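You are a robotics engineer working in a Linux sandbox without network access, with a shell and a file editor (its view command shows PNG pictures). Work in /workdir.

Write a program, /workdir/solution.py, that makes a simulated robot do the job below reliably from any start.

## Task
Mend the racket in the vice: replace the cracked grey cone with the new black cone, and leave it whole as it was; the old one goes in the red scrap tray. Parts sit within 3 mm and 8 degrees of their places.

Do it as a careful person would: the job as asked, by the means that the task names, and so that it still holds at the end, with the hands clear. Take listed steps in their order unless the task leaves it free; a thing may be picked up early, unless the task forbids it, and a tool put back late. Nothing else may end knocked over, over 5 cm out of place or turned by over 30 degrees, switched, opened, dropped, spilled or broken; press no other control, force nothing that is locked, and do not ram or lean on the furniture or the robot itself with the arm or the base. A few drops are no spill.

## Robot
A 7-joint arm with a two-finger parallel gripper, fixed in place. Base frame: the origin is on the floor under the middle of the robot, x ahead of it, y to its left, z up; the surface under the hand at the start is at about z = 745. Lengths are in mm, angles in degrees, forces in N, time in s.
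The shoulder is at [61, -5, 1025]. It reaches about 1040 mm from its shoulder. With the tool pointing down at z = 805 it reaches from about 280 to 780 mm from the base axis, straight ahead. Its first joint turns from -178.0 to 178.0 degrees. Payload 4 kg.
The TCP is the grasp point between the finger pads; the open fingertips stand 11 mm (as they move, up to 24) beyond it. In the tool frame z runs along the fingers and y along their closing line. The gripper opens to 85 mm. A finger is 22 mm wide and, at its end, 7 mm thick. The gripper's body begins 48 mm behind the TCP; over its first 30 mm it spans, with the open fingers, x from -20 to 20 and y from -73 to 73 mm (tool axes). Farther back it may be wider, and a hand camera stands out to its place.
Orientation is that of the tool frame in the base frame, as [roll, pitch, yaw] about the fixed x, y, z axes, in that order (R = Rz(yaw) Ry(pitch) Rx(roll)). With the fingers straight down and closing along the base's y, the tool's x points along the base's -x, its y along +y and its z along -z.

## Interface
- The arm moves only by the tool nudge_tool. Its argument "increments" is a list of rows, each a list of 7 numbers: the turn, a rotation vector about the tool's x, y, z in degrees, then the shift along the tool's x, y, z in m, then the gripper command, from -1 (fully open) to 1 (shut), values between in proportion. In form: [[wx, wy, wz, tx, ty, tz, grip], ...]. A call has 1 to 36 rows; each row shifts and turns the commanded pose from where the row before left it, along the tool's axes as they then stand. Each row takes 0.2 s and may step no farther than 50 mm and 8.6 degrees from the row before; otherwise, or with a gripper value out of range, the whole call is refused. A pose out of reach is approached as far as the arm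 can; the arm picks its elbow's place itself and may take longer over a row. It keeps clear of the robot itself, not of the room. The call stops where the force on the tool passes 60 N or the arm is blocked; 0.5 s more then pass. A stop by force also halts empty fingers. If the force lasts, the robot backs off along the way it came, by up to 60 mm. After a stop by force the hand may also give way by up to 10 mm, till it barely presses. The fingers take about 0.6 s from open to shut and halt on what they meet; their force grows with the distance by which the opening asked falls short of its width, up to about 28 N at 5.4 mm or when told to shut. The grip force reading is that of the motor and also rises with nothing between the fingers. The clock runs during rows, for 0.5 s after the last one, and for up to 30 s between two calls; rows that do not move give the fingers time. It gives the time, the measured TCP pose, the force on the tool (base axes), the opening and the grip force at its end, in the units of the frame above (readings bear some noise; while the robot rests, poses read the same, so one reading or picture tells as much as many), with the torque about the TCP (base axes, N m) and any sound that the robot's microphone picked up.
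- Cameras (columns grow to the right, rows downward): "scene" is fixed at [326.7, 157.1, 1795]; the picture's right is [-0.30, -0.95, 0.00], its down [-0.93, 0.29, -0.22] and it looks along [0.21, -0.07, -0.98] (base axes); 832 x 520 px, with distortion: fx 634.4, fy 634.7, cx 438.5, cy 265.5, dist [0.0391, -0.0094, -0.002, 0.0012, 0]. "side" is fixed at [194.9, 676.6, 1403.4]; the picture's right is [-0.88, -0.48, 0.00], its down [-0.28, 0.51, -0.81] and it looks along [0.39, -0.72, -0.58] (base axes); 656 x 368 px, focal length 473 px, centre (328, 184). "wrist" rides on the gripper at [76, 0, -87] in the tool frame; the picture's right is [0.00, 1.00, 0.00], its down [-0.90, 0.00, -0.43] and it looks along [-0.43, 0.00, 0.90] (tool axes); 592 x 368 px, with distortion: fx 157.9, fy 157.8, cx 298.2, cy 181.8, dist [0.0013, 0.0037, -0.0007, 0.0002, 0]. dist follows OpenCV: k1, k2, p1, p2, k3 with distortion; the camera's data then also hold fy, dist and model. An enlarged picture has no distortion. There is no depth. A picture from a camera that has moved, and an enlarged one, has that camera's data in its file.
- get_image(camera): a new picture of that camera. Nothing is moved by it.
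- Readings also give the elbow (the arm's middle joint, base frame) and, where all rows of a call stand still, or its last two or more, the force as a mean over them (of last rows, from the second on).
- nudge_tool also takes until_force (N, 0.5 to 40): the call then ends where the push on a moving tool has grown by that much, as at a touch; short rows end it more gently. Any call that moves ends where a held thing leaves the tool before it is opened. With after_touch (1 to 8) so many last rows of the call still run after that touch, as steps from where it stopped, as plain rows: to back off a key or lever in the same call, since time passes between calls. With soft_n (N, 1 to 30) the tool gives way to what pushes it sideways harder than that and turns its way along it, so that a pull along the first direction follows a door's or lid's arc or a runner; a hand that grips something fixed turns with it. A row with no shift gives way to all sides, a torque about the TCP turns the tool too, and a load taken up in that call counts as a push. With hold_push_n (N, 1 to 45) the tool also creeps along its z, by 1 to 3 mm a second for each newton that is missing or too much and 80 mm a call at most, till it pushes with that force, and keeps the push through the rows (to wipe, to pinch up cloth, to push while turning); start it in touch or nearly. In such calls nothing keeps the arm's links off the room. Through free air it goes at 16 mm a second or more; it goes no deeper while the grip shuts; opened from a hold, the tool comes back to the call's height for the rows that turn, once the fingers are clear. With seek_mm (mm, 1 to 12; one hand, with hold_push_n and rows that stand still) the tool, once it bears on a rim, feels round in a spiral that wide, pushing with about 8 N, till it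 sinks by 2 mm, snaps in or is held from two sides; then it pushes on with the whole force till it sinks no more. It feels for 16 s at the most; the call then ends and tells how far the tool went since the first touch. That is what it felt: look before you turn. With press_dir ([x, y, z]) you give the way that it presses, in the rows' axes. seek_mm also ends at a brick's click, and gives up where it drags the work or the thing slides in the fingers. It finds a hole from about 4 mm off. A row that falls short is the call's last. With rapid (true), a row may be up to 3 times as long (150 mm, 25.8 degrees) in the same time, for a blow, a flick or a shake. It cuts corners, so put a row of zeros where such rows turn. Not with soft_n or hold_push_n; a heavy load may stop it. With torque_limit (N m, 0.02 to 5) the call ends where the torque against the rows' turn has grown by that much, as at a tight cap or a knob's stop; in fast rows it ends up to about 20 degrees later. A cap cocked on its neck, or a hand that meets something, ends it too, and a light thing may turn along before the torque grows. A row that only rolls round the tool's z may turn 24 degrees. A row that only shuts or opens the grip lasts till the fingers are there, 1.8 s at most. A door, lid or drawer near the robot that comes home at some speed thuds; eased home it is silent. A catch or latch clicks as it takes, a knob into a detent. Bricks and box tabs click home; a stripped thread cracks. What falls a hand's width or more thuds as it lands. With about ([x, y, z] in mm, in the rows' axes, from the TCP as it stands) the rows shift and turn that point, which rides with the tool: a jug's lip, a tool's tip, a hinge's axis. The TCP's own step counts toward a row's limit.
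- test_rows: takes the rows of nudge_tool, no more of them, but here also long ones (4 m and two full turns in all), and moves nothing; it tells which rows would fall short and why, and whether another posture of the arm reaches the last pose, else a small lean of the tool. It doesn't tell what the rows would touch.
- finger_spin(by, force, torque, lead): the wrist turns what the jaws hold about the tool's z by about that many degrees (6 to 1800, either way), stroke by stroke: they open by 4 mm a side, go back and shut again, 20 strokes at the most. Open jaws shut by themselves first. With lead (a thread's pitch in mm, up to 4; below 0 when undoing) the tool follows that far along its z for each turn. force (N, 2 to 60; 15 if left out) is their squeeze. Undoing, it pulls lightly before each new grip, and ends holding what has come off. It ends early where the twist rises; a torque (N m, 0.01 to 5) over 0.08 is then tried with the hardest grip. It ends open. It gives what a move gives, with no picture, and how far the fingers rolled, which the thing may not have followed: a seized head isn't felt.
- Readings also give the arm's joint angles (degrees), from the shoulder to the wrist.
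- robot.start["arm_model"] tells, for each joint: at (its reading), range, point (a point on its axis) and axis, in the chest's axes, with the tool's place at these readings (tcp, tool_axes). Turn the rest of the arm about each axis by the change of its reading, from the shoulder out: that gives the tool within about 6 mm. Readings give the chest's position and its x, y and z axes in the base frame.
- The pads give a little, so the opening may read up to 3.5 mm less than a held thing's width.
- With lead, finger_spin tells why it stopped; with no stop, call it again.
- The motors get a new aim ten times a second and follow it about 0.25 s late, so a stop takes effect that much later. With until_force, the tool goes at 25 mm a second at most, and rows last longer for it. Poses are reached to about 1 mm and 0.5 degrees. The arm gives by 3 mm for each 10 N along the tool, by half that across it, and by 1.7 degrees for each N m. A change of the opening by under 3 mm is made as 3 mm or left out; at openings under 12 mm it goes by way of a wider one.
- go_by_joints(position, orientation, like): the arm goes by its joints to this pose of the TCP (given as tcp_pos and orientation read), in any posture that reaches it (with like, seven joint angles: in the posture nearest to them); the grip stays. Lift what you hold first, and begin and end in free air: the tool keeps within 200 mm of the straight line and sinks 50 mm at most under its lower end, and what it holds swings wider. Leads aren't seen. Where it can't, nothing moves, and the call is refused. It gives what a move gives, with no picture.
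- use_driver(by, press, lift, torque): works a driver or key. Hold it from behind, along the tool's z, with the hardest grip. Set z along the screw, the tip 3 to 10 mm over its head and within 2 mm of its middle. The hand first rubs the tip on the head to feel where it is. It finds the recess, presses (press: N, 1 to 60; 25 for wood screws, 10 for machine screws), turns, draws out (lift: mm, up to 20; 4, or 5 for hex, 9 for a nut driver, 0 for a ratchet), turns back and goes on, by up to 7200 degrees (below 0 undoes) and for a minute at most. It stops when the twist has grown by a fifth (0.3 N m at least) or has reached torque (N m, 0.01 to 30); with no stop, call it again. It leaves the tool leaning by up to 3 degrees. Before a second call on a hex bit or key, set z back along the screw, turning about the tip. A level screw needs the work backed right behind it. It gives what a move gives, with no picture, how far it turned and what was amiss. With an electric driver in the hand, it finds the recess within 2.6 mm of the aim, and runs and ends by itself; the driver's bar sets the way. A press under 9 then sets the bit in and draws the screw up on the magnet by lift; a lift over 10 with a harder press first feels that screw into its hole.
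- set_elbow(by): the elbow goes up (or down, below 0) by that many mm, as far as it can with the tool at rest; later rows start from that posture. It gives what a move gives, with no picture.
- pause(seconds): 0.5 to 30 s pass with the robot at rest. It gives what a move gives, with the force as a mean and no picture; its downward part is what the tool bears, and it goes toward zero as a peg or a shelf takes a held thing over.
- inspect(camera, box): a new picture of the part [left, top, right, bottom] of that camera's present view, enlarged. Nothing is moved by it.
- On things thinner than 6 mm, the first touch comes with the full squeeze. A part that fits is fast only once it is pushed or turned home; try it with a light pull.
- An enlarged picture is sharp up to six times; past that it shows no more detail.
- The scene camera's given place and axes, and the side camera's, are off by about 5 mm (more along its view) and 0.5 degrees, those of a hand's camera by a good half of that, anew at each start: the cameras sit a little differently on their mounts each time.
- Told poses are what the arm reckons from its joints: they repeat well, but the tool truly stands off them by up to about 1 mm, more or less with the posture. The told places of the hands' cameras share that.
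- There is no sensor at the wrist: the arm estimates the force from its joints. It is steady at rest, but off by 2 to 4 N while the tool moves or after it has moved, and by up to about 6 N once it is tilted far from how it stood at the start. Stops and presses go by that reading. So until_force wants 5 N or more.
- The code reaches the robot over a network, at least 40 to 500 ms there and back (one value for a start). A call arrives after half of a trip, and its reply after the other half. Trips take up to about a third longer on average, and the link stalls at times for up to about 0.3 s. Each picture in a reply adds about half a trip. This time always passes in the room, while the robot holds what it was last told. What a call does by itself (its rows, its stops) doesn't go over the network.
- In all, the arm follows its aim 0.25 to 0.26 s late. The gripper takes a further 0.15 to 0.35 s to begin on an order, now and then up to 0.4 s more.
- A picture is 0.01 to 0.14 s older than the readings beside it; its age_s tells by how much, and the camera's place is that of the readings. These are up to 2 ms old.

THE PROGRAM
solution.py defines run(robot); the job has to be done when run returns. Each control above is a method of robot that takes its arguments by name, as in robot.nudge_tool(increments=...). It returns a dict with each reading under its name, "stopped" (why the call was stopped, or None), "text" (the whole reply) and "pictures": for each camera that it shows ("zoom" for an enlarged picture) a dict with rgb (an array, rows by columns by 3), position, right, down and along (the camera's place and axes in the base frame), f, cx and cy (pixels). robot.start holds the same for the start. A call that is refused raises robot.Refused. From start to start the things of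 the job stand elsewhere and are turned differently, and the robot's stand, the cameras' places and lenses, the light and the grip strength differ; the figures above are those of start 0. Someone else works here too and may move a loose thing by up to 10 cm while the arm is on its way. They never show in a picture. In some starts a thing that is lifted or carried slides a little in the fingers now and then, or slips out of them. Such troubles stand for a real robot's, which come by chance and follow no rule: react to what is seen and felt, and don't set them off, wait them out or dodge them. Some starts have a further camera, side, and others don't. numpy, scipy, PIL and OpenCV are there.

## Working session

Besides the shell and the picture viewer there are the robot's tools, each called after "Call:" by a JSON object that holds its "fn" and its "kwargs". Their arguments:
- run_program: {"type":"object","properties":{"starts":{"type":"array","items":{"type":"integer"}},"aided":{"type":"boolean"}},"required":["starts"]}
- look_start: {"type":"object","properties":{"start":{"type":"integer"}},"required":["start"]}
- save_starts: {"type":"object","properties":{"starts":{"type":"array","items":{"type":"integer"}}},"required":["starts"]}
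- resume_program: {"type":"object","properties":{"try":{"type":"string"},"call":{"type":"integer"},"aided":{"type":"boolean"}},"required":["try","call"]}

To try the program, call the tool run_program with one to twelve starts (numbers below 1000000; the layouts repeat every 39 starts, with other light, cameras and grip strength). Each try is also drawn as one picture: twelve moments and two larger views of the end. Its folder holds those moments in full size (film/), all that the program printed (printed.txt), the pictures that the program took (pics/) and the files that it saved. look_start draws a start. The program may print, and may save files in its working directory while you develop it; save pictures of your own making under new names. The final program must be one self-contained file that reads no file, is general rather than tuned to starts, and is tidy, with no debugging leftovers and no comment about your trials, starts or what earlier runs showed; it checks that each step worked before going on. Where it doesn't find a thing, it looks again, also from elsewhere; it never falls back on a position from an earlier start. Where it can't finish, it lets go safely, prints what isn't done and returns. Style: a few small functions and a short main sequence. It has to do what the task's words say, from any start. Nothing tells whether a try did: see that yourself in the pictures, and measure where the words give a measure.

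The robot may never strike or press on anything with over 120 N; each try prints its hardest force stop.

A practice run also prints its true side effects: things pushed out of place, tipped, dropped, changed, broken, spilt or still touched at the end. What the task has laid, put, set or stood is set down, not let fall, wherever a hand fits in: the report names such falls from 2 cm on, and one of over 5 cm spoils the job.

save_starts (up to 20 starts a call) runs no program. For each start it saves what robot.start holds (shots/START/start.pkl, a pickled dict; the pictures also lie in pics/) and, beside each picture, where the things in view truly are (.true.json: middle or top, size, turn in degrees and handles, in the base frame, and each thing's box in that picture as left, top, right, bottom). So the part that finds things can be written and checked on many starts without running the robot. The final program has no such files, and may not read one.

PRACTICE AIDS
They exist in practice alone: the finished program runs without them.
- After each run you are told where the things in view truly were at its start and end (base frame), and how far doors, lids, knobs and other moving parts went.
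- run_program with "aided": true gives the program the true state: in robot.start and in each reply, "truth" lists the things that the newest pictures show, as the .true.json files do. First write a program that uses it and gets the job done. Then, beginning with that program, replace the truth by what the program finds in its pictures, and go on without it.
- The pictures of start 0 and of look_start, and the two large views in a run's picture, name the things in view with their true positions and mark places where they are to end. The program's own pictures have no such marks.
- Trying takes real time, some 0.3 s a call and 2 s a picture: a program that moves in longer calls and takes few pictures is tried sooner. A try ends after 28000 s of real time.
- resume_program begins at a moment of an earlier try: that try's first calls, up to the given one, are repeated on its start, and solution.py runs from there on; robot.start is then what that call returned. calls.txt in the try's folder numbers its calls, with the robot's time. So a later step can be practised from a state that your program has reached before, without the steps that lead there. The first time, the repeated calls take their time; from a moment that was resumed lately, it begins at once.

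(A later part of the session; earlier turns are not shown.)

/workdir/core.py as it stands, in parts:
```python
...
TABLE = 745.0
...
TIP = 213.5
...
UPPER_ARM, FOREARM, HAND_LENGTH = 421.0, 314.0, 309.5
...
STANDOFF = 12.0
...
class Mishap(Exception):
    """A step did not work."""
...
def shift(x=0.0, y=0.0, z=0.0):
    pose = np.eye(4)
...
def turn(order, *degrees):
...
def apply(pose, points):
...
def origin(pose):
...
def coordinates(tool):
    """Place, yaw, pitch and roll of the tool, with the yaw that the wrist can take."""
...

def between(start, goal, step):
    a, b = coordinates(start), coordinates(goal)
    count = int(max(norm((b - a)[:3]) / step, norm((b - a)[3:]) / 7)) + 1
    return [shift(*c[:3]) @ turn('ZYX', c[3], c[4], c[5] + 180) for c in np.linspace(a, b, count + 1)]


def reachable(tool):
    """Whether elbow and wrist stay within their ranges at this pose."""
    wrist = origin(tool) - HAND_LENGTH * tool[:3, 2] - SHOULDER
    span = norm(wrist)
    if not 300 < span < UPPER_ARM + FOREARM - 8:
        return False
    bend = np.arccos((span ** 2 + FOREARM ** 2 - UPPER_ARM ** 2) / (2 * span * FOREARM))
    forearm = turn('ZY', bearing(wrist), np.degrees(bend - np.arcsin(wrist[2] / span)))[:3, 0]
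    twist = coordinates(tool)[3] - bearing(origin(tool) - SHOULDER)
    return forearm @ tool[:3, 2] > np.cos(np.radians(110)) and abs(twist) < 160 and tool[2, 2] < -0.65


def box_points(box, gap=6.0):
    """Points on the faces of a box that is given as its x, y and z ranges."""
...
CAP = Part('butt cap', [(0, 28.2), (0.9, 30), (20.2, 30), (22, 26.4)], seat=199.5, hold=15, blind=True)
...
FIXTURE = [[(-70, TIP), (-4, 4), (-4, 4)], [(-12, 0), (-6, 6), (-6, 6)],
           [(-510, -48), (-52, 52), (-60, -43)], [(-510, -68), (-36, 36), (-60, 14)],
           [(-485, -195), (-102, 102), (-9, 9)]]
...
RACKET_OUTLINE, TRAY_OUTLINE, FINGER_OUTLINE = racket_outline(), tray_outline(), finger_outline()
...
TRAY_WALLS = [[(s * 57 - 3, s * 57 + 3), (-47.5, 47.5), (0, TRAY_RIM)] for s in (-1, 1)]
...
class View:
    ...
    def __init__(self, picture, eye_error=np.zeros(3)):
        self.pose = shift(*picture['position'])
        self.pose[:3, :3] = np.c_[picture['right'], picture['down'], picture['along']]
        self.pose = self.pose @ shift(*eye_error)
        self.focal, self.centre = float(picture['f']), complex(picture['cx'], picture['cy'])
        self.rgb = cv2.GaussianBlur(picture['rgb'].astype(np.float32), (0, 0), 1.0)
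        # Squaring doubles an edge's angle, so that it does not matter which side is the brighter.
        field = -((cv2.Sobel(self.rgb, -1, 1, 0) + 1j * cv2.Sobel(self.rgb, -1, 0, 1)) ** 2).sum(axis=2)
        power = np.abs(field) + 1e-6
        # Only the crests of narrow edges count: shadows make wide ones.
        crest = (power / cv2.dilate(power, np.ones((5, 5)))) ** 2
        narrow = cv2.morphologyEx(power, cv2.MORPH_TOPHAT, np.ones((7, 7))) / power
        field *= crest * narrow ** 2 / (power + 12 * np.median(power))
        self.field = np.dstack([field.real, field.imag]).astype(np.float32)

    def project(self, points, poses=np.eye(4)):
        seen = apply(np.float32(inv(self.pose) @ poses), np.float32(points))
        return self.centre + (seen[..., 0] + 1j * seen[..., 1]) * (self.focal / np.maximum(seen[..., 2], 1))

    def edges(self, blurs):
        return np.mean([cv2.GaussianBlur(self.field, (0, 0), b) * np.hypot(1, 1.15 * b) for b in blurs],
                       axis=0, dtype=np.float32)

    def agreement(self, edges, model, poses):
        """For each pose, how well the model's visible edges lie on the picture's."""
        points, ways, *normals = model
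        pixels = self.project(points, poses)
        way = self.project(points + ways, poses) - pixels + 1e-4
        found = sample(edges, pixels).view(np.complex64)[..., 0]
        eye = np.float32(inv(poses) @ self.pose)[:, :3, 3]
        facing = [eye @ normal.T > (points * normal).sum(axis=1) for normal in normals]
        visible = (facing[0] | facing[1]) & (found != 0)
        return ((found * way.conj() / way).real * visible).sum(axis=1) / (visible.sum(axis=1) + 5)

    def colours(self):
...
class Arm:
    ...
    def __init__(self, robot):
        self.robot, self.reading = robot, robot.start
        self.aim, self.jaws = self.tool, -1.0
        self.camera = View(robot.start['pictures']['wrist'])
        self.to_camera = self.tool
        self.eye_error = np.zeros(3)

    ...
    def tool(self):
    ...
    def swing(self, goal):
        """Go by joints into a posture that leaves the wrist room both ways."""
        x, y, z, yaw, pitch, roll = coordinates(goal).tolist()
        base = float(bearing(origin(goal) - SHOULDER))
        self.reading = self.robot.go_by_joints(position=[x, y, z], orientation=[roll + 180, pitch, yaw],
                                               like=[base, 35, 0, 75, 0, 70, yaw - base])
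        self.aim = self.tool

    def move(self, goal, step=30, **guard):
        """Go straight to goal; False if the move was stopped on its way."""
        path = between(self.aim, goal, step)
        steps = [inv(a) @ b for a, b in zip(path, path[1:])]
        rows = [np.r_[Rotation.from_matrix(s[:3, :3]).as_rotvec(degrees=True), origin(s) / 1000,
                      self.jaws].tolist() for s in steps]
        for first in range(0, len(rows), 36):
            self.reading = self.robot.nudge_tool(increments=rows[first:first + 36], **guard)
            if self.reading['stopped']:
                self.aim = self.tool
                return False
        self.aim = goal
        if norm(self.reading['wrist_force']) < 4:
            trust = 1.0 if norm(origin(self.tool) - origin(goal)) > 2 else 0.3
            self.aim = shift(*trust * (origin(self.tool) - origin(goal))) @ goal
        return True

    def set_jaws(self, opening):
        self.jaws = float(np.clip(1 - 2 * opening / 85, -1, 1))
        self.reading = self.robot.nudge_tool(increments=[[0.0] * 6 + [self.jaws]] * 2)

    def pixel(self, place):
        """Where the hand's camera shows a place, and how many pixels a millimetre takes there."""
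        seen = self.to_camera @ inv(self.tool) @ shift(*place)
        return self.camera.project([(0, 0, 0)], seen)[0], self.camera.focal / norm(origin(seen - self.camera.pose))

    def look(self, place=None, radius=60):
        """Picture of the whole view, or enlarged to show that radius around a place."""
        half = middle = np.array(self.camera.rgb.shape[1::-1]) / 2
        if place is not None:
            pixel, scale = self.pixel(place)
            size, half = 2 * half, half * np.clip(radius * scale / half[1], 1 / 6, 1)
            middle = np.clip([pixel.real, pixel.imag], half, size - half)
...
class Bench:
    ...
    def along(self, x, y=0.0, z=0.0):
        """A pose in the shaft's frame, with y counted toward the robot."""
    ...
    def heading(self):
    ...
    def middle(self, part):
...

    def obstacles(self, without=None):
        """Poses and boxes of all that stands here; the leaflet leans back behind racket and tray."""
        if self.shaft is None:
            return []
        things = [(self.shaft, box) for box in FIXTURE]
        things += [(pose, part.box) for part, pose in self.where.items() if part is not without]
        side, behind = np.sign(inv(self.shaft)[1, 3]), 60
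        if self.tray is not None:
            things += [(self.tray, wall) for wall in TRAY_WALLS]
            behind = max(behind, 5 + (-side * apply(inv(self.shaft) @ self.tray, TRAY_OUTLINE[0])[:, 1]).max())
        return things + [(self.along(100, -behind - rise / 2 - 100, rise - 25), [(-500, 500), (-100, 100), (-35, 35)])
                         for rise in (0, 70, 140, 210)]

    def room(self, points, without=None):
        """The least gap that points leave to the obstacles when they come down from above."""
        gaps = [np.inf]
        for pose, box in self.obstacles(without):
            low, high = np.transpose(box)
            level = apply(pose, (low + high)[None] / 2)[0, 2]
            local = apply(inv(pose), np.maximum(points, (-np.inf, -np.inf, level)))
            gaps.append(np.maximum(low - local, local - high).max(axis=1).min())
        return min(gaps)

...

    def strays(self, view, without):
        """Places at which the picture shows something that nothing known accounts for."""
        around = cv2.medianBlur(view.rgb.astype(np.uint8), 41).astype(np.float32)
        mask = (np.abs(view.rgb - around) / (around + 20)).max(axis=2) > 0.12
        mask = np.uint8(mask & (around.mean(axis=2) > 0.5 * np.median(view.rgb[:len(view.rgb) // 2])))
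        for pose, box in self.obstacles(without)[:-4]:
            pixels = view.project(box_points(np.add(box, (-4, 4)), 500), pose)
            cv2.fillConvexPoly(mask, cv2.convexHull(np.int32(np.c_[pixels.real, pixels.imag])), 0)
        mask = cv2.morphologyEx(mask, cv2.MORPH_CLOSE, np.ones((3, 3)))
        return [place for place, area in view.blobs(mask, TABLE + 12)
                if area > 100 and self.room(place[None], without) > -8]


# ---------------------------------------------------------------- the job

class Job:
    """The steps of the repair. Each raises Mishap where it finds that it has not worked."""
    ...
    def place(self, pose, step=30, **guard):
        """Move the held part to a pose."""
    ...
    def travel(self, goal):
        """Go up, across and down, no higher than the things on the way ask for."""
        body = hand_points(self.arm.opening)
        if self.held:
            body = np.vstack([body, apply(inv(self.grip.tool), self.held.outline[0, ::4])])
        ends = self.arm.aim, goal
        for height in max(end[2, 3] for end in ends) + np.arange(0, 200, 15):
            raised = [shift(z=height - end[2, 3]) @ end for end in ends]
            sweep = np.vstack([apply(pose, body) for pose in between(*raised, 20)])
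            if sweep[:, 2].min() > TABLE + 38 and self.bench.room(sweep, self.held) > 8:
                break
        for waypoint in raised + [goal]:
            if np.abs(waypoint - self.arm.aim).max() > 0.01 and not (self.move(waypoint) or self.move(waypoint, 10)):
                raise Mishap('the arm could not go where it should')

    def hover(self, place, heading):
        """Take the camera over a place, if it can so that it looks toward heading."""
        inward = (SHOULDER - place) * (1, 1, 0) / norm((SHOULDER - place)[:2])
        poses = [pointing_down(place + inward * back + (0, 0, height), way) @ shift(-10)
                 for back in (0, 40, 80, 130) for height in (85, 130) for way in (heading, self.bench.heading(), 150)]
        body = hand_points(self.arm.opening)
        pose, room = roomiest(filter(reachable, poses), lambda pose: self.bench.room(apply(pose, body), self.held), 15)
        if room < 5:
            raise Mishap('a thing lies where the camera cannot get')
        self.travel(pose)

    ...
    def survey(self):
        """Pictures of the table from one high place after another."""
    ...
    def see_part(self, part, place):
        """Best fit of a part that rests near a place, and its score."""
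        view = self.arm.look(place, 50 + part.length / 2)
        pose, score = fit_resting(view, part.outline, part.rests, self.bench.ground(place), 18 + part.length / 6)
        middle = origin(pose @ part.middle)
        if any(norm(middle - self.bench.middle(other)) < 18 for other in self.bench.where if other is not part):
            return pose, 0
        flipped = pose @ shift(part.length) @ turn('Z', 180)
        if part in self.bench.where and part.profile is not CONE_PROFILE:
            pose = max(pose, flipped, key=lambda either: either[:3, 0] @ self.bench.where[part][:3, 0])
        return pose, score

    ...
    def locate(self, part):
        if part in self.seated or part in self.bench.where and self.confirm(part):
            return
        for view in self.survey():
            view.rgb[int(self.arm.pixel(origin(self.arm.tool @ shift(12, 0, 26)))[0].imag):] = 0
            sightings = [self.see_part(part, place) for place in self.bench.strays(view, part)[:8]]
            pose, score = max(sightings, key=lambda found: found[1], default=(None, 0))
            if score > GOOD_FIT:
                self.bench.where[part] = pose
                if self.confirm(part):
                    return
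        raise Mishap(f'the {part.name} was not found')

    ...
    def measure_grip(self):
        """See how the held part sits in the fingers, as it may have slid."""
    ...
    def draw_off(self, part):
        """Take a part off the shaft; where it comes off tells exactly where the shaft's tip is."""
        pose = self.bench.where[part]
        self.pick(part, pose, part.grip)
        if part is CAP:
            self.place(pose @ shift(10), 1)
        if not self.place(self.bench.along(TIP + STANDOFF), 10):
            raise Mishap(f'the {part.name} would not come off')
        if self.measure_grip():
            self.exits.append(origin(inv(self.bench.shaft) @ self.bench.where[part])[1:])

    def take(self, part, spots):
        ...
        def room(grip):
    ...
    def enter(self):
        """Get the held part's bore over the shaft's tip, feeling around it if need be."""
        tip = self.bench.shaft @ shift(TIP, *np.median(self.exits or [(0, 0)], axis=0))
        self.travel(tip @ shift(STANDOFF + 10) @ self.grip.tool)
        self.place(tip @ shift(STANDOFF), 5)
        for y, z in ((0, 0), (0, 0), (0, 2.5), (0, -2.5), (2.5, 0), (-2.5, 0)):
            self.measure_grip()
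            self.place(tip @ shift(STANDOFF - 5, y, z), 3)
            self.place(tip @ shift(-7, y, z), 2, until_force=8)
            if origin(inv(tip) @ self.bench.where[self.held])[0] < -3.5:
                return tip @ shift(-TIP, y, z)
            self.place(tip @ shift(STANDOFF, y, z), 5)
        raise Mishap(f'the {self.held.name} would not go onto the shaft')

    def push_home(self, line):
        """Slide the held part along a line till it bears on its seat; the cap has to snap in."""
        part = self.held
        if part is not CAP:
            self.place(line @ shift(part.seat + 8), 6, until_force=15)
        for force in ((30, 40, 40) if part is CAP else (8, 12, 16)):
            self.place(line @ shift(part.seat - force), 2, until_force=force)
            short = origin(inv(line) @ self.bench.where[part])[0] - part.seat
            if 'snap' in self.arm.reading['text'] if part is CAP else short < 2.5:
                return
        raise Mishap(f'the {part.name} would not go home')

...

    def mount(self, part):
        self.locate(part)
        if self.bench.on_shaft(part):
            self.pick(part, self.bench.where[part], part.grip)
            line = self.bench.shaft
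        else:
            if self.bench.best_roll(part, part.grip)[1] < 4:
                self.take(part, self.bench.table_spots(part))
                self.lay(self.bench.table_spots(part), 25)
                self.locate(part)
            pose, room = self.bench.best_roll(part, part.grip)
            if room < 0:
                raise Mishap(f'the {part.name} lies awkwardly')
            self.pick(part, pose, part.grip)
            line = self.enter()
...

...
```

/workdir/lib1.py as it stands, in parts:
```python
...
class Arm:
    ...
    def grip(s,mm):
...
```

```bash
cd /workdir && sed -n '/== mount collar/,/== mount handle/p' runs/009_start75/log.txt | grep -v 'spot\|look' | cut -c1-230 | sed 's/  */ /g' | head -60; sed -n '/== park handle/,/== park collar/p' runs/009_start39/log.txt | grep -v 'spot\|look' | cut -c1-230 | sed 's/  */ /g' | head -14
```

```text
== mount collar cpu 10
 mv travel<hover<confirm t=300 c=[499. 339.4 863.8 -90.6 14.7 0.3] e=[ 2.1 0.6 -1.5] F=[-1.2, 0.7, -1.5] op=41.2 j6,7=[53.6, -91.3] 
 mv travel<hover<confirm t=301 c=[497.6 338.8 846. -90.6 14.8 0.2] e=[ 0.7 -0. -0.1] F=[-0.6, 0.6, -0.6] op=41.2 j6,7=[51.3, -89.5] 
 rest see_part<confirm<locate [496.7 322.1 758.5] h=89.6 p=0.0 score=0.50
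 jaws 43 -> 44.0 gf=0.1 F=[-0.7, 0.7, -0.5]
 mv travel<pick<mount t=305 c=[496.6 331.2 845.8 -90.6 14.9 0.2] e=[-0.1 -0.3 -0.3] F=[0.3, 1.2, -0.8] op=44.0 j6,7=[50.9, -88.6] 
 mv travel<pick<mount t=306 c=[497.3 331.1 816.9 -90.6 14.8 0.3] e=[ 0.6 -0.4 0.1] F=[-0.5, 0.4, 0.3] op=44.0 j6,7=[48.0, -85.3] 
 mv pick<mount<_persist t=309 c=[496.7 331.2 771.5 -90.6 14.8 0.2] e=[-0. -0.3 -0.3] F=[-0.7, 1.9, -1.3] op=44.0 j6,7=[42.9, -81.2] 
 jaws 0 -> 27.2 gf=36.8 F=[-0.7, 1.9, -1.3]
 mv travel<enter<mount t=312 c=[496.9 331.3 819.2 -90.5 14.8 0.3] e=[ 0.2 -0.1 0.1] F=[-1.0, -0.2, -0.7] op=27.2 j6,7=[48.1, -85.7] 
 mv travel<enter<mount t=314 c=[596. 205.6 820. -90. 14.9 0.2] e=[-0.2 0.4 0.9] F=[0.0, -0.6, -0.4] op=27.2 j6,7=[57.6, -74.0] 
 mv travel<enter<mount t=315 c=[595.5 204.4 820. -90.1 14.8 0.2] e=[-0.7 -0.8 0.9] F=[0.5, -0.2, -1.3] op=27.2 j6,7=[57.5, -73.9] 
 mv enter<mount<_persist t=317 c=[595.6 194.5 819.7 -90.1 14.9 0.2] e=[-0.6 -0.7 0.6] F=[0.8, -0.3, -1.4] op=27.2 j6,7=[57.4, -72.8] 
 fit measure_grip<enter<mount [595.7 186.1 805.7] h=89.8 p=-0.2 score=0.35 d=[ 1.1 -0. -0.7]
 mv enter<mount<_persist t=319 c=[595.9 189.2 819.3 -90. 14.8 0.2] e=[-0.3 0.1 -0.6] F=[0.3, 0.7, -0.8] op=27.2 j6,7=[57.9, -71.7] 
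 mv enter<mount<_persist t=321 c=[595.7 179.1 819.4 -89.9 15.2 0.2] e=[-0.5 4. -0.5] F=[0.7, 6.5, -1.9] op=27.2 j6,7=[57.9, -70.0] 
 mv enter<mount<_persist t=323 c=[596.1 193.4 819.9 -90.1 14.8 0.2] e=[-0.1 -0.7 0. ] F=[-0.2, -1.4, -1.0] op=27.2 j6,7=[57.9, -72.4] 
 fit measure_grip<enter<mount [596.3 184.8 806.6] h=89.8 p=-0.6 score=0.35 d=[-0.2 -0.1 0.7]
 mv enter<mount<_persist t=325 c=[596. 189.1 819.3 -90.1 15.3 0. ] e=[-0. -0.1 0.1] F=[-0.1, -0.3, -0.2] op=27.2 j6,7=[58.2, -71.5] 
 mv enter<mount<_persist t=328 c=[595.6 178.7 818.9 -90.1 15.4 0. ] e=[-0.4 3.5 -0.3] F=[-1.2, 0.5, -4.5] op=27.2 j6,7=[58.1, -70.2] stopped in row 7: the force on the tool changed by as much as was asked; the command
 mv enter<mount<_persist t=330 c=[595.8 194.3 819.5 -90. 15.4 0. ] e=[-0.2 0.1 0.3] F=[-0.4, 0.2, -0.5] op=27.2 j6,7=[58.0, -71.9] 
 fit measure_grip<enter<mount [596. 185.3 806. ] h=90.0 p=0.2 score=0.35 d=[-0.6 0. -0.1]
 mv enter<mount<_persist t=332 c=[596.2 190.6 822.7 -89.9 15. 0.3] e=[0.2 0.8 0.9] F=[-0.7, 0.8, 0.3] op=26.8 j6,7=[58.0, -72.0] 
 mv enter<mount<_persist t=334 c=[596. 181.4 822.5 -89.6 15.4 0.4] e=[-0. 5.6 0.7] F=[-0.9, 1.4, -1.6] op=26.8 j6,7=[58.0, -70.3] stopped in row 8: the force on the tool changed by as much as was asked; the command
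 mv enter<mount<_persist t=336 c=[596.3 194.3 820.9 -90.2 15.2 -0.1] e=[ 0.3 -0.5 -0.9] F=[0.1, 0.1, -0.8] op=26.8 j6,7=[58.3, -72.6] 
 fit measure_grip<enter<mount [596.2 185.3 807.5] h=89.8 p=-0.0 score=0.36 d=[0. 0.3 0.1]
 mv enter<mount<_persist t=338 c=[596.9 189.7 816.9 -90.2 15.2 -0.2] e=[ 0.6 -0.1 0.2] F=[-0.1, 1.3, -0.8] op=26.8 j6,7=[58.0, -71.8] 
 mv enter<mount<_persist t=341 c=[596.3 179.3 817.5 -90. 15.4 -0.1] e=[0. 3.5 0.8] F=[0.0, 7.3, 1.1] op=26.8 j6,7=[57.9, -70.3] 
 mv enter<mount<_persist t=342 c=[596.1 194.7 817.1 -90.2 15.2 -0.1] e=[-0.2 -0.1 0.4] F=[-0.5, 1.6, -1.1] op=26.8 j6,7=[57.8, -72.5] 
 fit measure_grip<enter<mount [596.2 185.7 803.7] h=89.8 p=0.0 score=0.34 d=[ 0. -0.3 -0. ]
 mv enter<mount<_persist t=345 c=[594. 189.9 819.1 -90.2 15.2 -0.1] e=[ 0.5 0.1 -0.1] F=[0.7, 1.2, -0.9] op=26.8 j6,7=[57.8, -71.9] 
 mv enter<mount<_persist t=347 c=[594.2 179.9 819.5 -90.3 15.2 -0.2] e=[0.7 4.1 0.3] F=[4.0, 6.5, -3.1] op=26.8 j6,7=[57.9, -71.0] 
 mv enter<mount<_persist t=349 c=[593.7 194.6 818.9 -90.5 14.8 -0.4] e=[ 0.2 -0.2 -0.3] F=[-0.8, 1.0, -2.8] op=26.8 j6,7=[57.9, -73.4] 
 fit measure_grip<enter<mount [593.6 185.8 805.6] h=89.6 p=-0.4 score=0.35 d=[0.2 0.1 0.1]
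 mv enter<mount<_persist t=351 c=[599.4 189.2 819.7 -90.6 14.8 -0.4] e=[ 0.8 -0.3 0.5] F=[-0.3, 1.1, -0.8] op=26.8 j6,7=[58.7, -73.2] 
 mv enter<mount<_persist t=354 c=[597. 179.2 819. -90.5 15. -0.5] e=[-1.7 3.7 -0.2] F=[-1.0, 3.5, -1.2] op=26.8 j6,7=[58.6, -71.7] 
 mv enter<mount<_persist t=355 c=[600.9 191.3 819.2 -90.5 14.8 -0.4] e=[ 2.3 -3.2 0. ] F=[-0.1, 0.9, -1.1] op=26.8 j6,7=[58.7, -73.5] 
PRINT mount: the collar would not go onto the shaft
 mv travel<lay<let_go t=356 c=[600.2 191. 834.1 -90.5 14.8 -0.4] e=[-0.7 -0.3 -0.1] F=[-0.2, -0.4, -0.6] op=26.8 j6,7=[60.2, -74.5] 
 mv travel<lay<let_go t=359 c=[497.2 330.6 834.5 -90.6 14.7 -0.3] e=[0.9 0.2 0.3] F=[1.9, -0.6, 0.1] op=26.8 j6,7=[50.4, -87.7] 
 mv travel<lay<let_go t=360 c=[497.3 330.3 816.4 -90.4 14.9 -0.1] e=[ 1. -0.1 -0.5] F=[0.3, 0.2, -0.3] op=26.8 j6,7=[48.1, -85.8] 
 mv lay<let_go<_persist t=363 c=[496.9 331. 772. -90.5 14.9 -0.1] e=[0.6 0.6 1.1] F=[0.4, 0.9, 2.7] op=26.8 j6,7=[42.8, -81.9] 
 jaws 43 -> 42.8 gf=0.2 F=[-0.4, 0.3, -0.3]
 mv release<lay<let_go t=366 c=[496.2 331.1 816.2 -90.4 14.9 0. ] e=[-0.3 0.5 -0. ] F=[-1.3, 1.9, 1.6] op=42.8 j6,7=[47.6, -86.0] 
 mv travel<hover<confirm t=368 c=[496.2 330.9 846.2 -90.5 14.9 0. ] e=[-0.2 0.2 0.1] F=[0.8, 0.3, -2.4] op=42.8 j6,7=[51.1, -88.9] 
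 mv travel<hover<confirm t=369 c=[496.8 338.8 846. -90.5 14.9 -0.1] e=[ 0.5 0.5 -0.1] F=[-0.6, 0.3, -0.7] op=42.8 j6,7=[51.4, -89.9] 
 mv travel<hover<confirm t=370 c=[496.8 338.8 846.2 -90.5 14.9 -0.1] e=[0.5 0.5 0.1] F=[-0.6, 0.3, -0.7] op=42.8 j6,7=[51.4, -89.9] 
 rest see_part<confirm<locate [497.7 335.8 758.5] h=-90.7 p=0.0 score=0.50
 jaws 43 -> 42.8 gf=0.1 F=[-0.6, 0.2, -0.7]
 mv travel<pick<mount t=373 c=[497. 331.4 845.9 -91. 14.9 -0.1] e=[-0.7 0.1 -0.2] F=[1.6, 0.3, -0.8] op=42.8 j6,7=[51.0, -89.3] 
 mv travel<pick<mount t=374 c=[498.7 331.3 816.8 -90.9 14.9 0. ] e=[1. 0. 0.] F=[-0.9, 1.0, -0.1] op=42.8 j6,7=[48.3, -85.9] 
 mv pick<mount<_persist t=377 c=[497.6 330.6 771.6 -91. 14.9 -0.1] e=[-0.1 -0.7 -0.2] F=[0.7, 0.4, -1.9] op=42.8 j6,7=[43.1, -81.8] 
 jaws 0 -> 26.8 gf=37.0 F=[0.7, 0.4, -1.9]
 mv travel<enter<mount t=380 c=[497.4 330.2 819.3 -90.9 14.9 0. ] e=[-0.3 -0.9 0.2] F=[1.0, 0.4, -1.8] op=26.8 j6,7=[48.2, -86.3] 
 mv travel<enter<mount t=382 c=[595.6 204.7 819.3 -90.5 15. -0.2] e=[-0.6 -0.5 0.2] F=[1.2, 0.1, -1.5] op=26.8 j6,7=[57.7, -74.5] 
 mv travel<enter<mount t=384 c=[596.5 204.7 820. -90.4 14.7 0. ] e=[ 0.3 -0.5 0.9] F=[1.0, 1.4, -0.4] op=26.8 j6,7=[57.6, -74.8] 
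 mv enter<mount<_persist t=385 c=[596. 194.5 820.1 -90.4 14.7 0. ] e=[-0.2 -0.7 1. ] F=[0.1, 0.1, 0.0] op=26.8 j6,7=[57.6, -73.7] 
 fit measure_grip<enter<mount [595.8 186. 805.8] h=89.6 p=-0.6 score=0.38 d=[ 1. 0.1 -1. ]
 mv enter<mount<_persist t=387 c=[596. 189.5 820.7 -90.4 15.1 -0.3] e=[-0.3 0.4 0.5] F=[-1.6, 0.7, -1.6] op=26.8 j6,7=[58.0, -72.9] 
 mv enter<mount<_persist t=390 c=[596. 174.1 819.1 -90.5 15.1 -0.3] e=[-0.4 -1. -1.1] F=[0.8, -0.1, -3.0] op=26.8 j6,7=[57.9, -71.2] 
== park handle cpu 5
 jaws 41 -> 40.0 gf=0.1 F=[-0.1, -1.2, -0.2]
 mv travel<pick<draw_off t=90 c=[511.7 347.6 864. -90.3 15.1 0.2] e=[ 0.2 -0.3 -0.1] F=[0.3, -1.7, 1.0] op=40.0 j6,7=[50.2, -100.7] 
 mv travel<pick<draw_off t=92 c=[645.8 207.6 864.1 -90.3 15.1 0. ] e=[-0.2 0.3 0. ] F=[0.6, -0.2, 0.5] op=40.0 j6,7=[64.3, -87.3] 
 mv travel<pick<draw_off t=92 c=[645.9 207.3 863.9 -90.3 15.1 0.1] e=[-0.1 0. -0.2] F=[-2.4, -0.5, 0.5] op=40.0 j6,7=[64.1, -87.3] 
 mv pick<draw_off<park t=95 c=[646.4 207.7 818.9 -90.3 15.1 0.1] e=[ 0.4 0.4 -0.2] F=[2.2, -1.6, 1.5] op=40.0 j6,7=[58.9, -85.1] 
 jaws 0 -> 25.2 gf=28.9 F=[2.2, -1.5, 1.4]
 mv draw_off<park<_persist t=100 c=[647.6 374.9 821.1 -90.2 15. 0.2] e=[1.1 1.1 2. ] F=[1.2, -1.0, 0.0] op=25.2 j6,7=[64.6, -103.6] 
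 fit measure_grip<draw_off<park [647.4 335.7 807. ] h=89.7 p=-0.6 score=0.41 d=[-0.3 0.1 0.3]
 mv travel<lay<park t=101 c=[647.2 374.4 850.9 -90.3 15. 0.1] e=[-0.4 -0.5 -0.2] F=[1.3, -0.5, 0.1] op=25.2 j6,7=[68.0, -104.9] 
 mv travel<lay<park t=103 c=[441.1 277.4 850.3 -90.4 15.7 0. ] e=[-0.2 -0. -0.8] F=[0.8, -1.2, -0.8] op=25.2 j6,7=[39.4, -89.6] 
 mv travel<lay<park t=104 c=[440.8 277.4 816. -90.4 15.7 -0.1] e=[-0.5 -0. -1. ] F=[1.9, -1.5, 2.4] op=25.2 j6,7=[34.5, -85.9] 
 mv lay<park<_persist t=108 c=[441. 278.1 772. -90.3 15.6 -0.1] e=[-0.3 0.7 1. ] F=[0.2, -2.6, 2.7] op=24.8 j6,7=[28.1, -81.0] stopped in row 12: the force on the tool changed by as much as was asked; the command
 jaws 41 -> 41.1 gf=0.0 F=[0.0, -2.6, 2.4]
```

```bash
cd /workdir && for f in runs/00[78]*/log.txt; do grep -B1 -A1 '^enter.*stopped' $f | cut -c1-150 | sed "s|^|${f:5:12} |"; done; grep -h '^enter' runs/00[78]*/log.txt | wc -l; ls runs/009_start75 | grep -n 'measure.*png' | tr '\n' ' '; grep -h 'enter' runs/009*/log.txt | grep -c .; sed -n '/== mount collar/,/== mount handle/p' runs/009_start75/log.txt | grep look | tr '\n' ' '
```

```text
008_start453    rel collar [-0.  -2.3  3.3] 83.0 88
008_start453 enter      t=153 p=[645.6 331.9 818.3] e=[-0.4  5.8 -0.7] [ 0.1 -0.2  0.3] F=[1.8, 0.3, -0.9] op=26.8 gf=36.4 stopped in row 7: the force on the tool 
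008_start453 slide      t=158 p=[646.1 171.1 817.8] e=[ 0.1 -0.5 -1.2] [-0.3  0.4 -0.2] F=[-0.8, 2.4, -2.3] op=26.8 gf=35.6  
60
36:018_measure_grip.png 40:020_measure_grip.png 44:022_measure_grip.png 48:024_measure_grip.png 52:026_measure_grip.png 64:032_measure_grip.png 68:034_measure_grip.png 70:035_measure_grip.png 72:036_measure_grip.png 74:037_measure_grip.png 76:038_measure_grip.png 78:039_measure_grip.png 82:041_measure_grip.png 86:043_measure_grip.png 90:045_measure_grip.png 94:047_measure_grip.png 98
  look 033_see_part   look 034_measure_grip   look 035_measure_grip   look 036_measure_grip   look 037_measure_grip   look 038_measure_grip   look 039_measure_grip   look 040_see_part   look 041_measure_grip 
```

```bash
cd /workdir && python3 mont.py v/m.png 3 592 runs/009_start75/{024,034,035,037,038,041}_measure_grip.png
```

```text
(no output)
```

View /workdir/v/m.png

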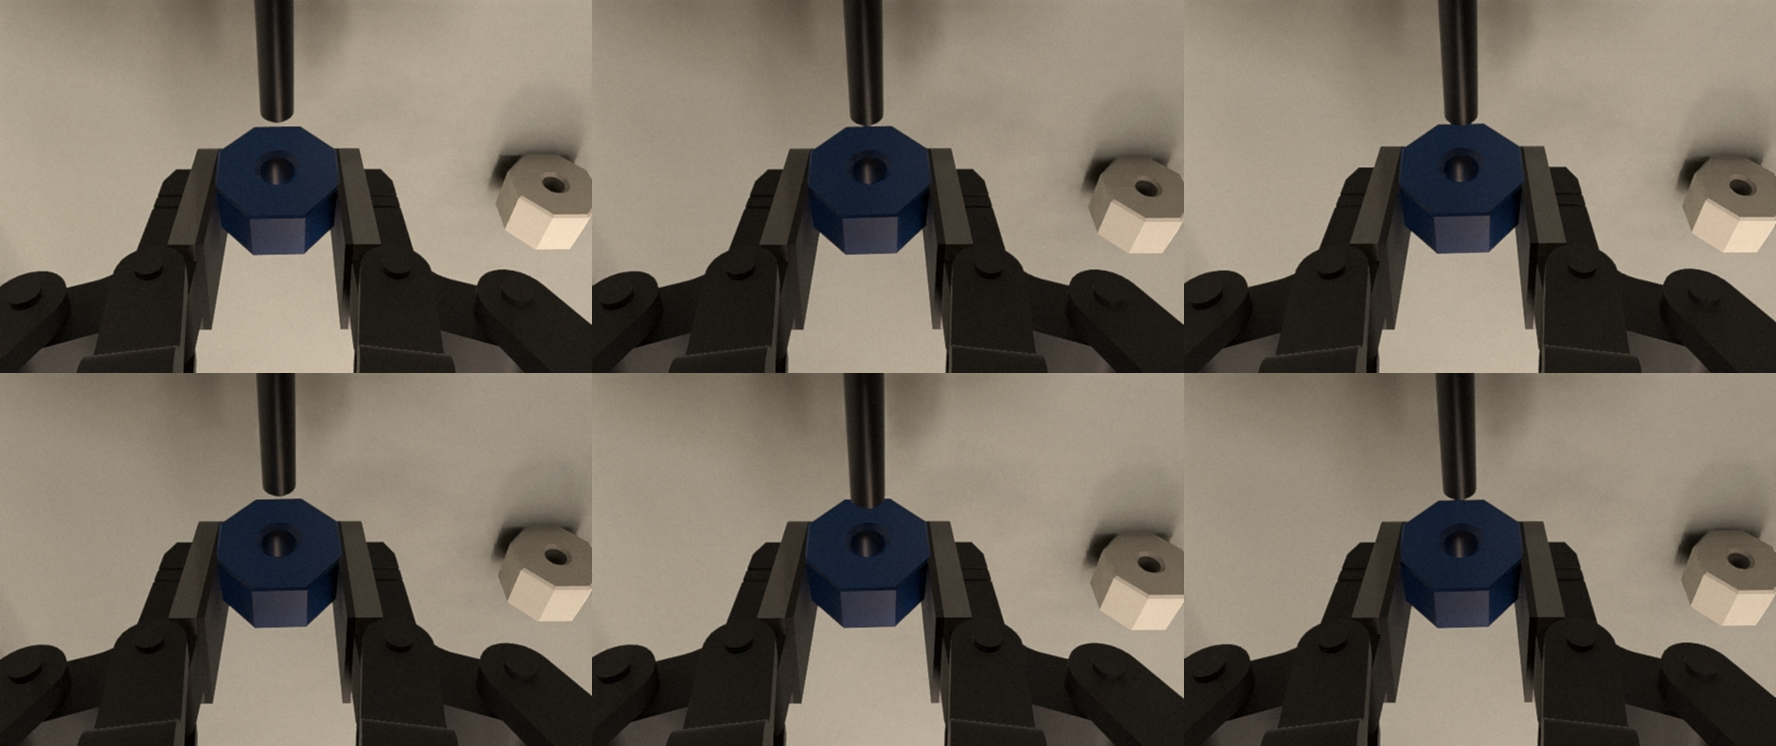

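```bash
cd /workdir && grep -h -o 'stopped in row.*' runs/00[5678]*/log.txt runs/00[456]*/printed.txt runs/009*/calls.txt 2>/dev/null | sed 's/row [0-9]*/row N/' | cut -c1-260 | sort | uniq -c | sort -rn | head -5; head -12 runs/009_start75/calls.txt | cut -c1-200; grep -h 'push_home' runs/009*/log.txt | sed 's/  */ /g' | cut -c1-140
```

```text
     45 stopped in row N: the force on the tool changed by as much as was aske 
     10 stopped in row N: the force on the tool changed by as much as was ask ['heard: snap']
      2 stopped in row N: the force on the tool changed by as much as was asked; the commanded pose now lies on the row's line, as far along as the tool got ["stopped in row 5: the force on the tool changed by as much as was asked; the commanded pose now lies on the r
1 1.2 s nudge_tool
2 10.0 s go_by_joints
3 11.1 s nudge_tool
4 12.2 s nudge_tool
5 12.7 s inspect
6 16.5 s nudge_tool
7 18.4 s nudge_tool
8 18.9 s inspect
9 22.1 s nudge_tool
10 23.4 s nudge_tool
11 23.8 s inspect
12 25.8 s nudge_tool
 mv push_home<mount<_persist t=202 c=[646.3 148.4 819.7 -90. 16. 0.1] e=[0.4 0.3 0.9] F=[0.5, 0.2, 0.0] op=24.8 j6,7=[59.5, -77.5] 
 mv push_home<mount<_persist t=205 c=[645.8 139.6 819.6 -89.6 16.4 0.1] e=[-0. 7.5 0.8] F=[1.3, 0.9, -1.1] op=24.8 j6,7=[59.6, -76.0] stoppe
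 mv push_home<mount<_persist t=233 c=[645.6 173.2 818.7 -90.3 14.6 0.1] e=[-0.2 1.6 1.1] F=[4.1, 1.0, -2.7] op=26.9 j6,7=[58.7, -82.2] 
 mv push_home<mount<_persist t=236 c=[645.9 163.5 818.7 -90.2 14.4 0.1] e=[0.1 7.9 1.1] F=[1.8, 1.0, -0.5] op=26.9 j6,7=[58.9, -81.3] stoppe
 mv push_home<mount<_persist t=264 c=[645.8 214.8 819.1 -90.5 15.9 -0.1] e=[-0.2 -0.3 0.1] F=[0.9, 2.2, 4.0] op=25.2 j6,7=[58.8, -85.6] 
 mv push_home<mount<_persist t=267 c=[645.6 206.6 819.1 -90.5 15.9 -0. ] e=[-0.3 7.5 0.1] F=[2.6, 2.2, 2.5] op=25.2 j6,7=[58.7, -84.8] stopp
 mv push_home<mount<_persist t=288 c=[645.9 318.2 818.6 -90.3 15.1 0. ] e=[-0.4 0.6 0.7] F=[0.9, 1.2, 1.4] op=24.0 j6,7=[61.3, -97.4] 
 mv push_home<mount<_persist t=291 c=[646.4 308. 818.5 -90. 15.4 0.1] e=[0.1 6.4 0.6] F=[3.8, 7.4, 1.8] op=24.0 j6,7=[60.7, -95.8] 
 mv push_home<mount<_persist t=315 c=[646.5 317.6 816.2 -89.7 16. 0.2] e=[ 0.5 29.8 0.6] F=[4.1, 1.5, 0.8] op=29.9 j6,7=[60.3, -96.1] stoppe
 mv push_home<mount<_persist t=290 c=[596.6 -1.1 820.2 -89.7 15.4 -0.1] e=[ 0.5 0.5 -0.8] F=[0.5, 1.6, -3.2] op=24.8 j6,7=[63.7, -51.8] 
 mv push_home<mount<_persist t=293 c=[595.9 -8.8 820.4 -89.6 15.5 -0.3] e=[-0.2 8.8 -0.6] F=[1.0, 2.0, -6.5] op=24.8 j6,7=[64.3, -51.2] stop
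 mv push_home<mount<_persist t=397 c=[595.6 22.6 819.1 -90.4 15.2 -0.2] e=[-0.9 1. -1.1] F=[2.6, 4.6, -9.0] op=26.8 j6,7=[61.3, -55.5] 
 mv push_home<mount<_persist t=400 c=[595.6 14.3 819. -90.2 15.5 -0.1] e=[-0.9 8.7 -1.2] F=[2.3, 2.6, -7.4] op=26.8 j6,7=[61.7, -54.5] stopp
 mv push_home<mount<_persist t=435 c=[595.8 66. 820.1 -90.2 14.6 0.1] e=[-0.3 1.1 -0.2] F=[1.1, 5.4, -5.7] op=25.2 j6,7=[58.9, -60.5] 
 mv push_home<mount<_persist t=438 c=[595.6 57.6 820. -90.1 14.8 0.1] e=[-0.5 8.7 -0.3] F=[-0.4, 3.6, -3.5] op=25.2 j6,7=[59.2, -59.5] stopp
 mv push_home<mount<_persist t=466 c=[595.6 168. 821.3 -90.1 15.4 -0.2] e=[0.1 0.1 0.3] F=[-0.7, 1.2, -4.4] op=24.0 j6,7=[57.2, -71.1] 
 mv push_home<mount<_persist t=469 c=[595.5 160.1 821.2 -89.8 15.6 -0.1] e=[-0. 8.2 0.2] F=[-0.4, 1.9, -2.1] op=24.0 j6,7=[57.2, -69.8] stop
 mv push_home<mount<_persist t=500 c=[596. 167.6 816.4 -89.3 16.1 -0.1] e=[-0.2 30.3 -0.9] F=[0.2, 2.1, -5.2] op=30.0 j6,7=[56.5, -70.1] sto
```

```bash
cd /workdir && ls runs/009_start75/*.png | head -34 | xargs -n1 basename | tr '\n' ' '; python3 mont.py v/m.png 3 592 runs/009_start75/{001*,007*,015*,027*,028*,030*}.png
```

```text
001_survey.png 002_calibrate.png 003_view_racket.png 004_view_racket.png 005_view_racket.png 006_survey.png 007_see_tray.png 008_survey.png 009_see_part.png 010_see_part.png 011_see_part.png 012_see_part.png 013_see_part.png 014_see_part.png 015_see_part.png 016_see_part.png 017_see_part.png 018_measure_grip.png 019_see_part.png 020_measure_grip.png 021_see_part.png 022_measure_grip.png 023_see_part.png 024_measure_grip.png 025_see_part.png 026_measure_grip.png 027_see_tray.png 028_see_tray.png 029_see_part.png 030_see_part.png 031_see_part.png 032_measure_grip.png 033_see_part.png 034_measure_grip.png 
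```

View /workdir/v/m.png

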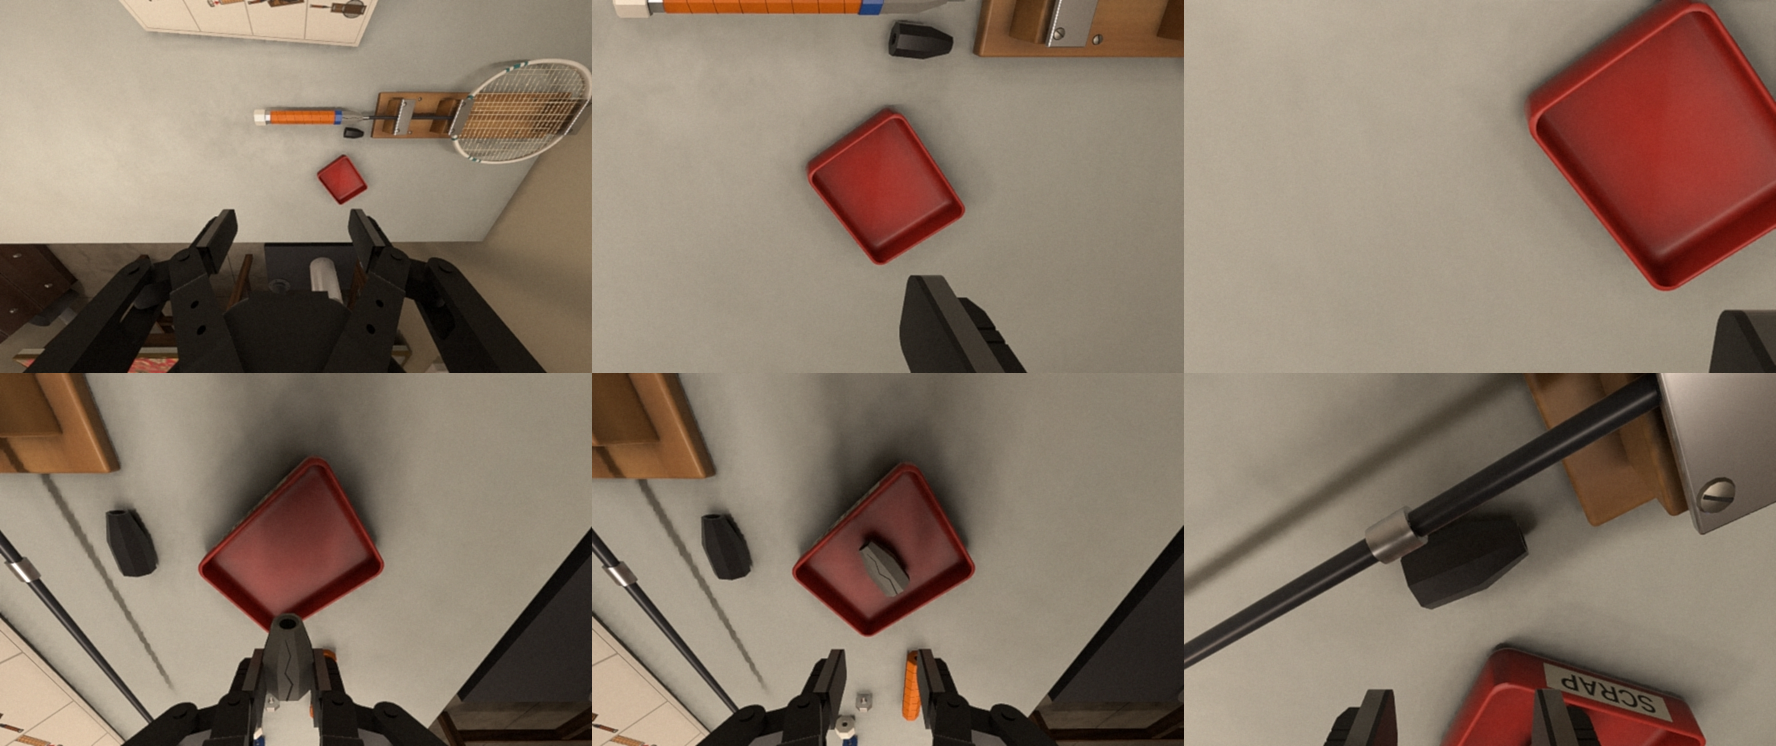

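```bash
cd /workdir && python3 - <<'E'
s=open('core.py').read()
def rep(a,b,n=1):
    global s
    assert s.count(a)>=1,a
    s=s.replace(a,b)
rep('''def between(start, goal, step):
    a, b = coordinates(start), coordinates(goal)
    count = int(max(norm((b - a)[:3]) / step, norm((b - a)[3:]) / 7)) + 1
    return [shift(*c[:3]) @ turn('ZYX', c[3], c[4], c[5] + 180) for c in np.linspace(a, b, count + 1)]
''','''def tool_at(x, y, z, yaw, pitch, roll):
    return shift(x, y, z) @ turn('ZYX', yaw, pitch, roll + 180)


def apart(one, other):
    """Distance of two tool poses, a degree counting as a millimetre."""
    return norm(coordinates(one) - coordinates(other))


def between(start, goal, step):
    a, b = coordinates(start), coordinates(goal)
    count = int(max(norm((b - a)[:3]) / step, norm((b - a)[3:]) / 7)) + 1
    return [tool_at(*values) for values in np.linspace(a, b, count + 1)]
''')
rep("if not 300 < span < UPPER_ARM + FOREARM - 8:","if tool[2, 2] > -0.65 or not 300 < span < UPPER_ARM + FOREARM - 8:")
rep(" and abs(twist) < 160 and tool[2, 2] < -0.65"," and abs(twist) < 160")
a=s.index("        self.aim = self.tool\n\n    def move(self, goal, step=30, **guard):\n        \"\"\"Go straight"); b=s.index("    def set_jaws")
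s=s[:a]+'''        self.aim = goal

    def move(self, goal, step=30, **guard):
        """Go straight to goal; False if the move was stopped on its way."""
        path = between(self.aim, goal, step)
        steps = [inv(a) @ b for a, b in zip(path, path[1:])]
        rows = [np.r_[Rotation.from_matrix(s[:3, :3]).as_rotvec(degrees=True), origin(s) / 1000,
                      self.jaws].tolist() for s in steps]
        for first in range(0, len(rows), 36):
            self.reading = self.robot.nudge_tool(increments=rows[first:first + 36], **guard)
            self.snapped |= 'snap' in self.reading['text']
            if self.reading['stopped']:
                goal = min(between(self.aim, goal, 0.5), key=lambda pose: apart(pose, self.tool))
                break
        # Rows add up from the robot's last aim, which is not told: keep the estimate of it from drifting.
        trust = 1.0 if apart(goal, self.tool) > 3.5 else 0.15
        free = self.reading['stopped'] or norm(self.reading['wrist_force']) < 4
        self.aim = tool_at(*coordinates(goal) + trust * bool(free) * (coordinates(self.tool) - coordinates(goal)))
        return not self.reading['stopped']

'''+s[b:]
rep("self.aim, self.jaws = self.tool, -1.0\n","self.aim, self.jaws, self.snapped = self.tool, -1.0, False\n")
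rep("if np.abs(waypoint - self.arm.aim).max() > 0.01 and not","if apart(waypoint, self.arm.aim) > 1.5 and not")
rep("for back in (0, 40, 80, 130) for height in (85, 130) for way in (heading, self.bench.heading(), 150)]",
    "for way in (heading, self.bench.heading(), 150) for back in (0, 40, 80, 130) for height in (85, 120)]")
rep('''        if not self.place(self.bench.along(TIP + STANDOFF), 10):
            raise Mishap(f'the {part.name} would not come off')
        if self.measure_grip():
            self.exits.append(origin(inv(self.bench.shaft) @ self.bench.where[part])[1:])
''','''        elif origin(inv(self.bench.shaft) @ pose)[0] < TIP - 8:
            self.place(self.bench.along(TIP - 8), 10)
        at_tip = self.arm.tool
        if not self.place(self.bench.along(TIP + STANDOFF), 6):
            raise Mishap(f'the {part.name} would not come off')
        if self.measure_grip():
            self.exits.append(origin(inv(self.bench.shaft) @ at_tip @ inv(self.grip.tool))[1:])
''')
rep('''            self.place(tip @ shift(-7, y, z), 2, until_force=8)
            if origin(inv(tip) @ self.bench.where[self.held])[0] < -3.5:''','''            self.place(tip @ shift(-16, y, z), 2, until_force=18)
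            if origin(inv(tip) @ self.bench.where[self.held])[0] < -6:''')
rep("if 'snap' in self.arm.reading['text'] if part is CAP else short < 2.5:","if self.arm.snapped if part is CAP else short < 2.5:")
rep('''    def mount(self, part):
        self.locate(part)
''','''    def mount(self, part):
        self.arm.snapped = False
        self.locate(part)
''')
# hiding of known things
rep('''        self.field = np.dstack([field.real, field.imag]).astype(np.float32)
''','''        self.field = np.dstack([field.real, field.imag]).astype(np.float32)
        self.open = np.ones(power.shape, np.uint8)

    def hide(self, things):
        """Leave out of account what these boxes cover."""
        for pose, box in things:
            pixels = self.project(box_points(np.add(box, (-2, 2)), 500), pose)
            cv2.fillConvexPoly(self.open, cv2.convexHull(np.int32(np.c_[pixels.real, pixels.imag])), 0)
        return self
''')
rep('''        return np.mean([cv2.GaussianBlur(self.field, (0, 0), b) * np.hypot(1, 1.15 * b) for b in blurs],
                       axis=0, dtype=np.float32)
''','''        blurred = [cv2.GaussianBlur(self.field, (0, 0), b) * np.hypot(1, 1.15 * b) for b in blurs]
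        return np.mean(blurred, axis=0, dtype=np.float32) * self.open[..., None]
''')
rep('''        facing = [eye @ normal.T > (points * normal).sum(axis=1) for normal in normals]
        visible = (facing[0] | facing[1]) & (found != 0)
        return ((found * way.conj() / way).real * visible).sum(axis=1) / (visible.sum(axis=1) + 5)
''','''        facing = np.any([eye @ normal.T > (points * normal).sum(axis=1) for normal in normals], axis=0)
        counted = np.maximum((facing & (found != 0)).sum(axis=1), 0.6 * facing.sum(axis=1))
        return ((found * way.conj() / way).real * facing).sum(axis=1) / counted
''')
rep('''    def obstacles(self, without=None):
        """Poses and boxes of all that stands here; the leaflet leans back behind racket and tray."""
        if self.shaft is None:
            return []
        things = [(self.shaft, box) for box in FIXTURE]
        things += [(pose, part.box) for part, pose in self.where.items() if part is not without]
        side, behind = np.sign(inv(self.shaft)[1, 3]), 60
        if self.tray is not None:
            things += [(self.tray, wall) for wall in TRAY_WALLS]
            behind = max(behind, 5 + (-side * apply(inv(self.shaft) @ self.tray, TRAY_OUTLINE[0])[:, 1]).max())
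        return things + [(self.along(100, -behind - rise / 2 - 100, rise - 25), [(-500, 500), (-100, 100), (-35, 35)])
                         for rise in (0, 70, 140, 210)]
''','''    def things(self, without=None):
        """Poses and boxes of the fixture, the parts and the tray's walls."""
        found = [(self.shaft, box) for box in FIXTURE]
        found += [(pose, part.box) for part, pose in self.where.items() if part is not without]
        return found + [(self.tray, wall) for wall in TRAY_WALLS if self.tray is not None]

    def leaflet(self):
        """Boxes that step back like the leaflet, as near behind racket and tray as it could stand."""
        back = origin(self.along(0, -1) - self.shaft)
        rim = [] if self.tray is None else (apply(self.tray, TRAY_OUTLINE[0]) - origin(self.shaft)) @ back
        foot = max([55, *rim]) + 5
        return [(self.along(100, -foot - rise / 2 - 100, rise - 25), [(-500, 500), (-100, 100), (-35, 35)])
                for rise in (0, 70, 140, 210)]
''')
rep('''        gaps = [np.inf]
        for pose, box in self.obstacles(without):''','''        if self.shaft is None:
            return np.inf
        gaps = []
        for pose, box in self.things(without) + self.leaflet():''')
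a=s.index("    def strays(self, view, without):"); b=s.index("\n# ---------------------------------------------------------------- the job")
s=s[:a]+'''    def strays(self, view, without):
        """Places at which the picture shows edges that nothing known accounts for."""
        busy = np.uint8(norm(view.hide(self.things(without)).edges([1]), axis=2) > 0.35)
        blobs = view.blobs(cv2.morphologyEx(busy, cv2.MORPH_CLOSE, np.ones((7, 7))), TABLE + 12)
        return [place for place, area in blobs if 250 < area < 8000 and self.room(place[None], without) > -8]

'''+s[b:]
rep("view = self.arm.look(place, 50 + part.length / 2)\n        pose, score = fit_resting","view = self.arm.look(place, 50 + part.length / 2).hide(self.bench.things(part))\n        pose, score = fit_resting")
rep('''        middle = origin(pose @ part.middle)
        if any(norm(middle - self.bench.middle(other)) < 18 for other in self.bench.where if other is not part):
            return pose, 0
''','')
rep("            view.rgb[int(self.arm.pixel(origin(self.arm.tool @ shift(12, 0, 26)))[0].imag):] = 0\n","            view.open[int(self.arm.pixel(origin(self.arm.tool @ shift(12, 0, 26)))[0].imag):] = 0\n")
open('core.py','w').write(s)
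E
cat > devx.py <<'E'
_os=Job.scrap
def scrap(self,part):
    _os(self,part)
    for v in self.survey(): pass
Job.scrap=scrap
E
cat core.py dev.py devx.py > solution.py; python3 -c "import core"
```

```text
(no output)
```

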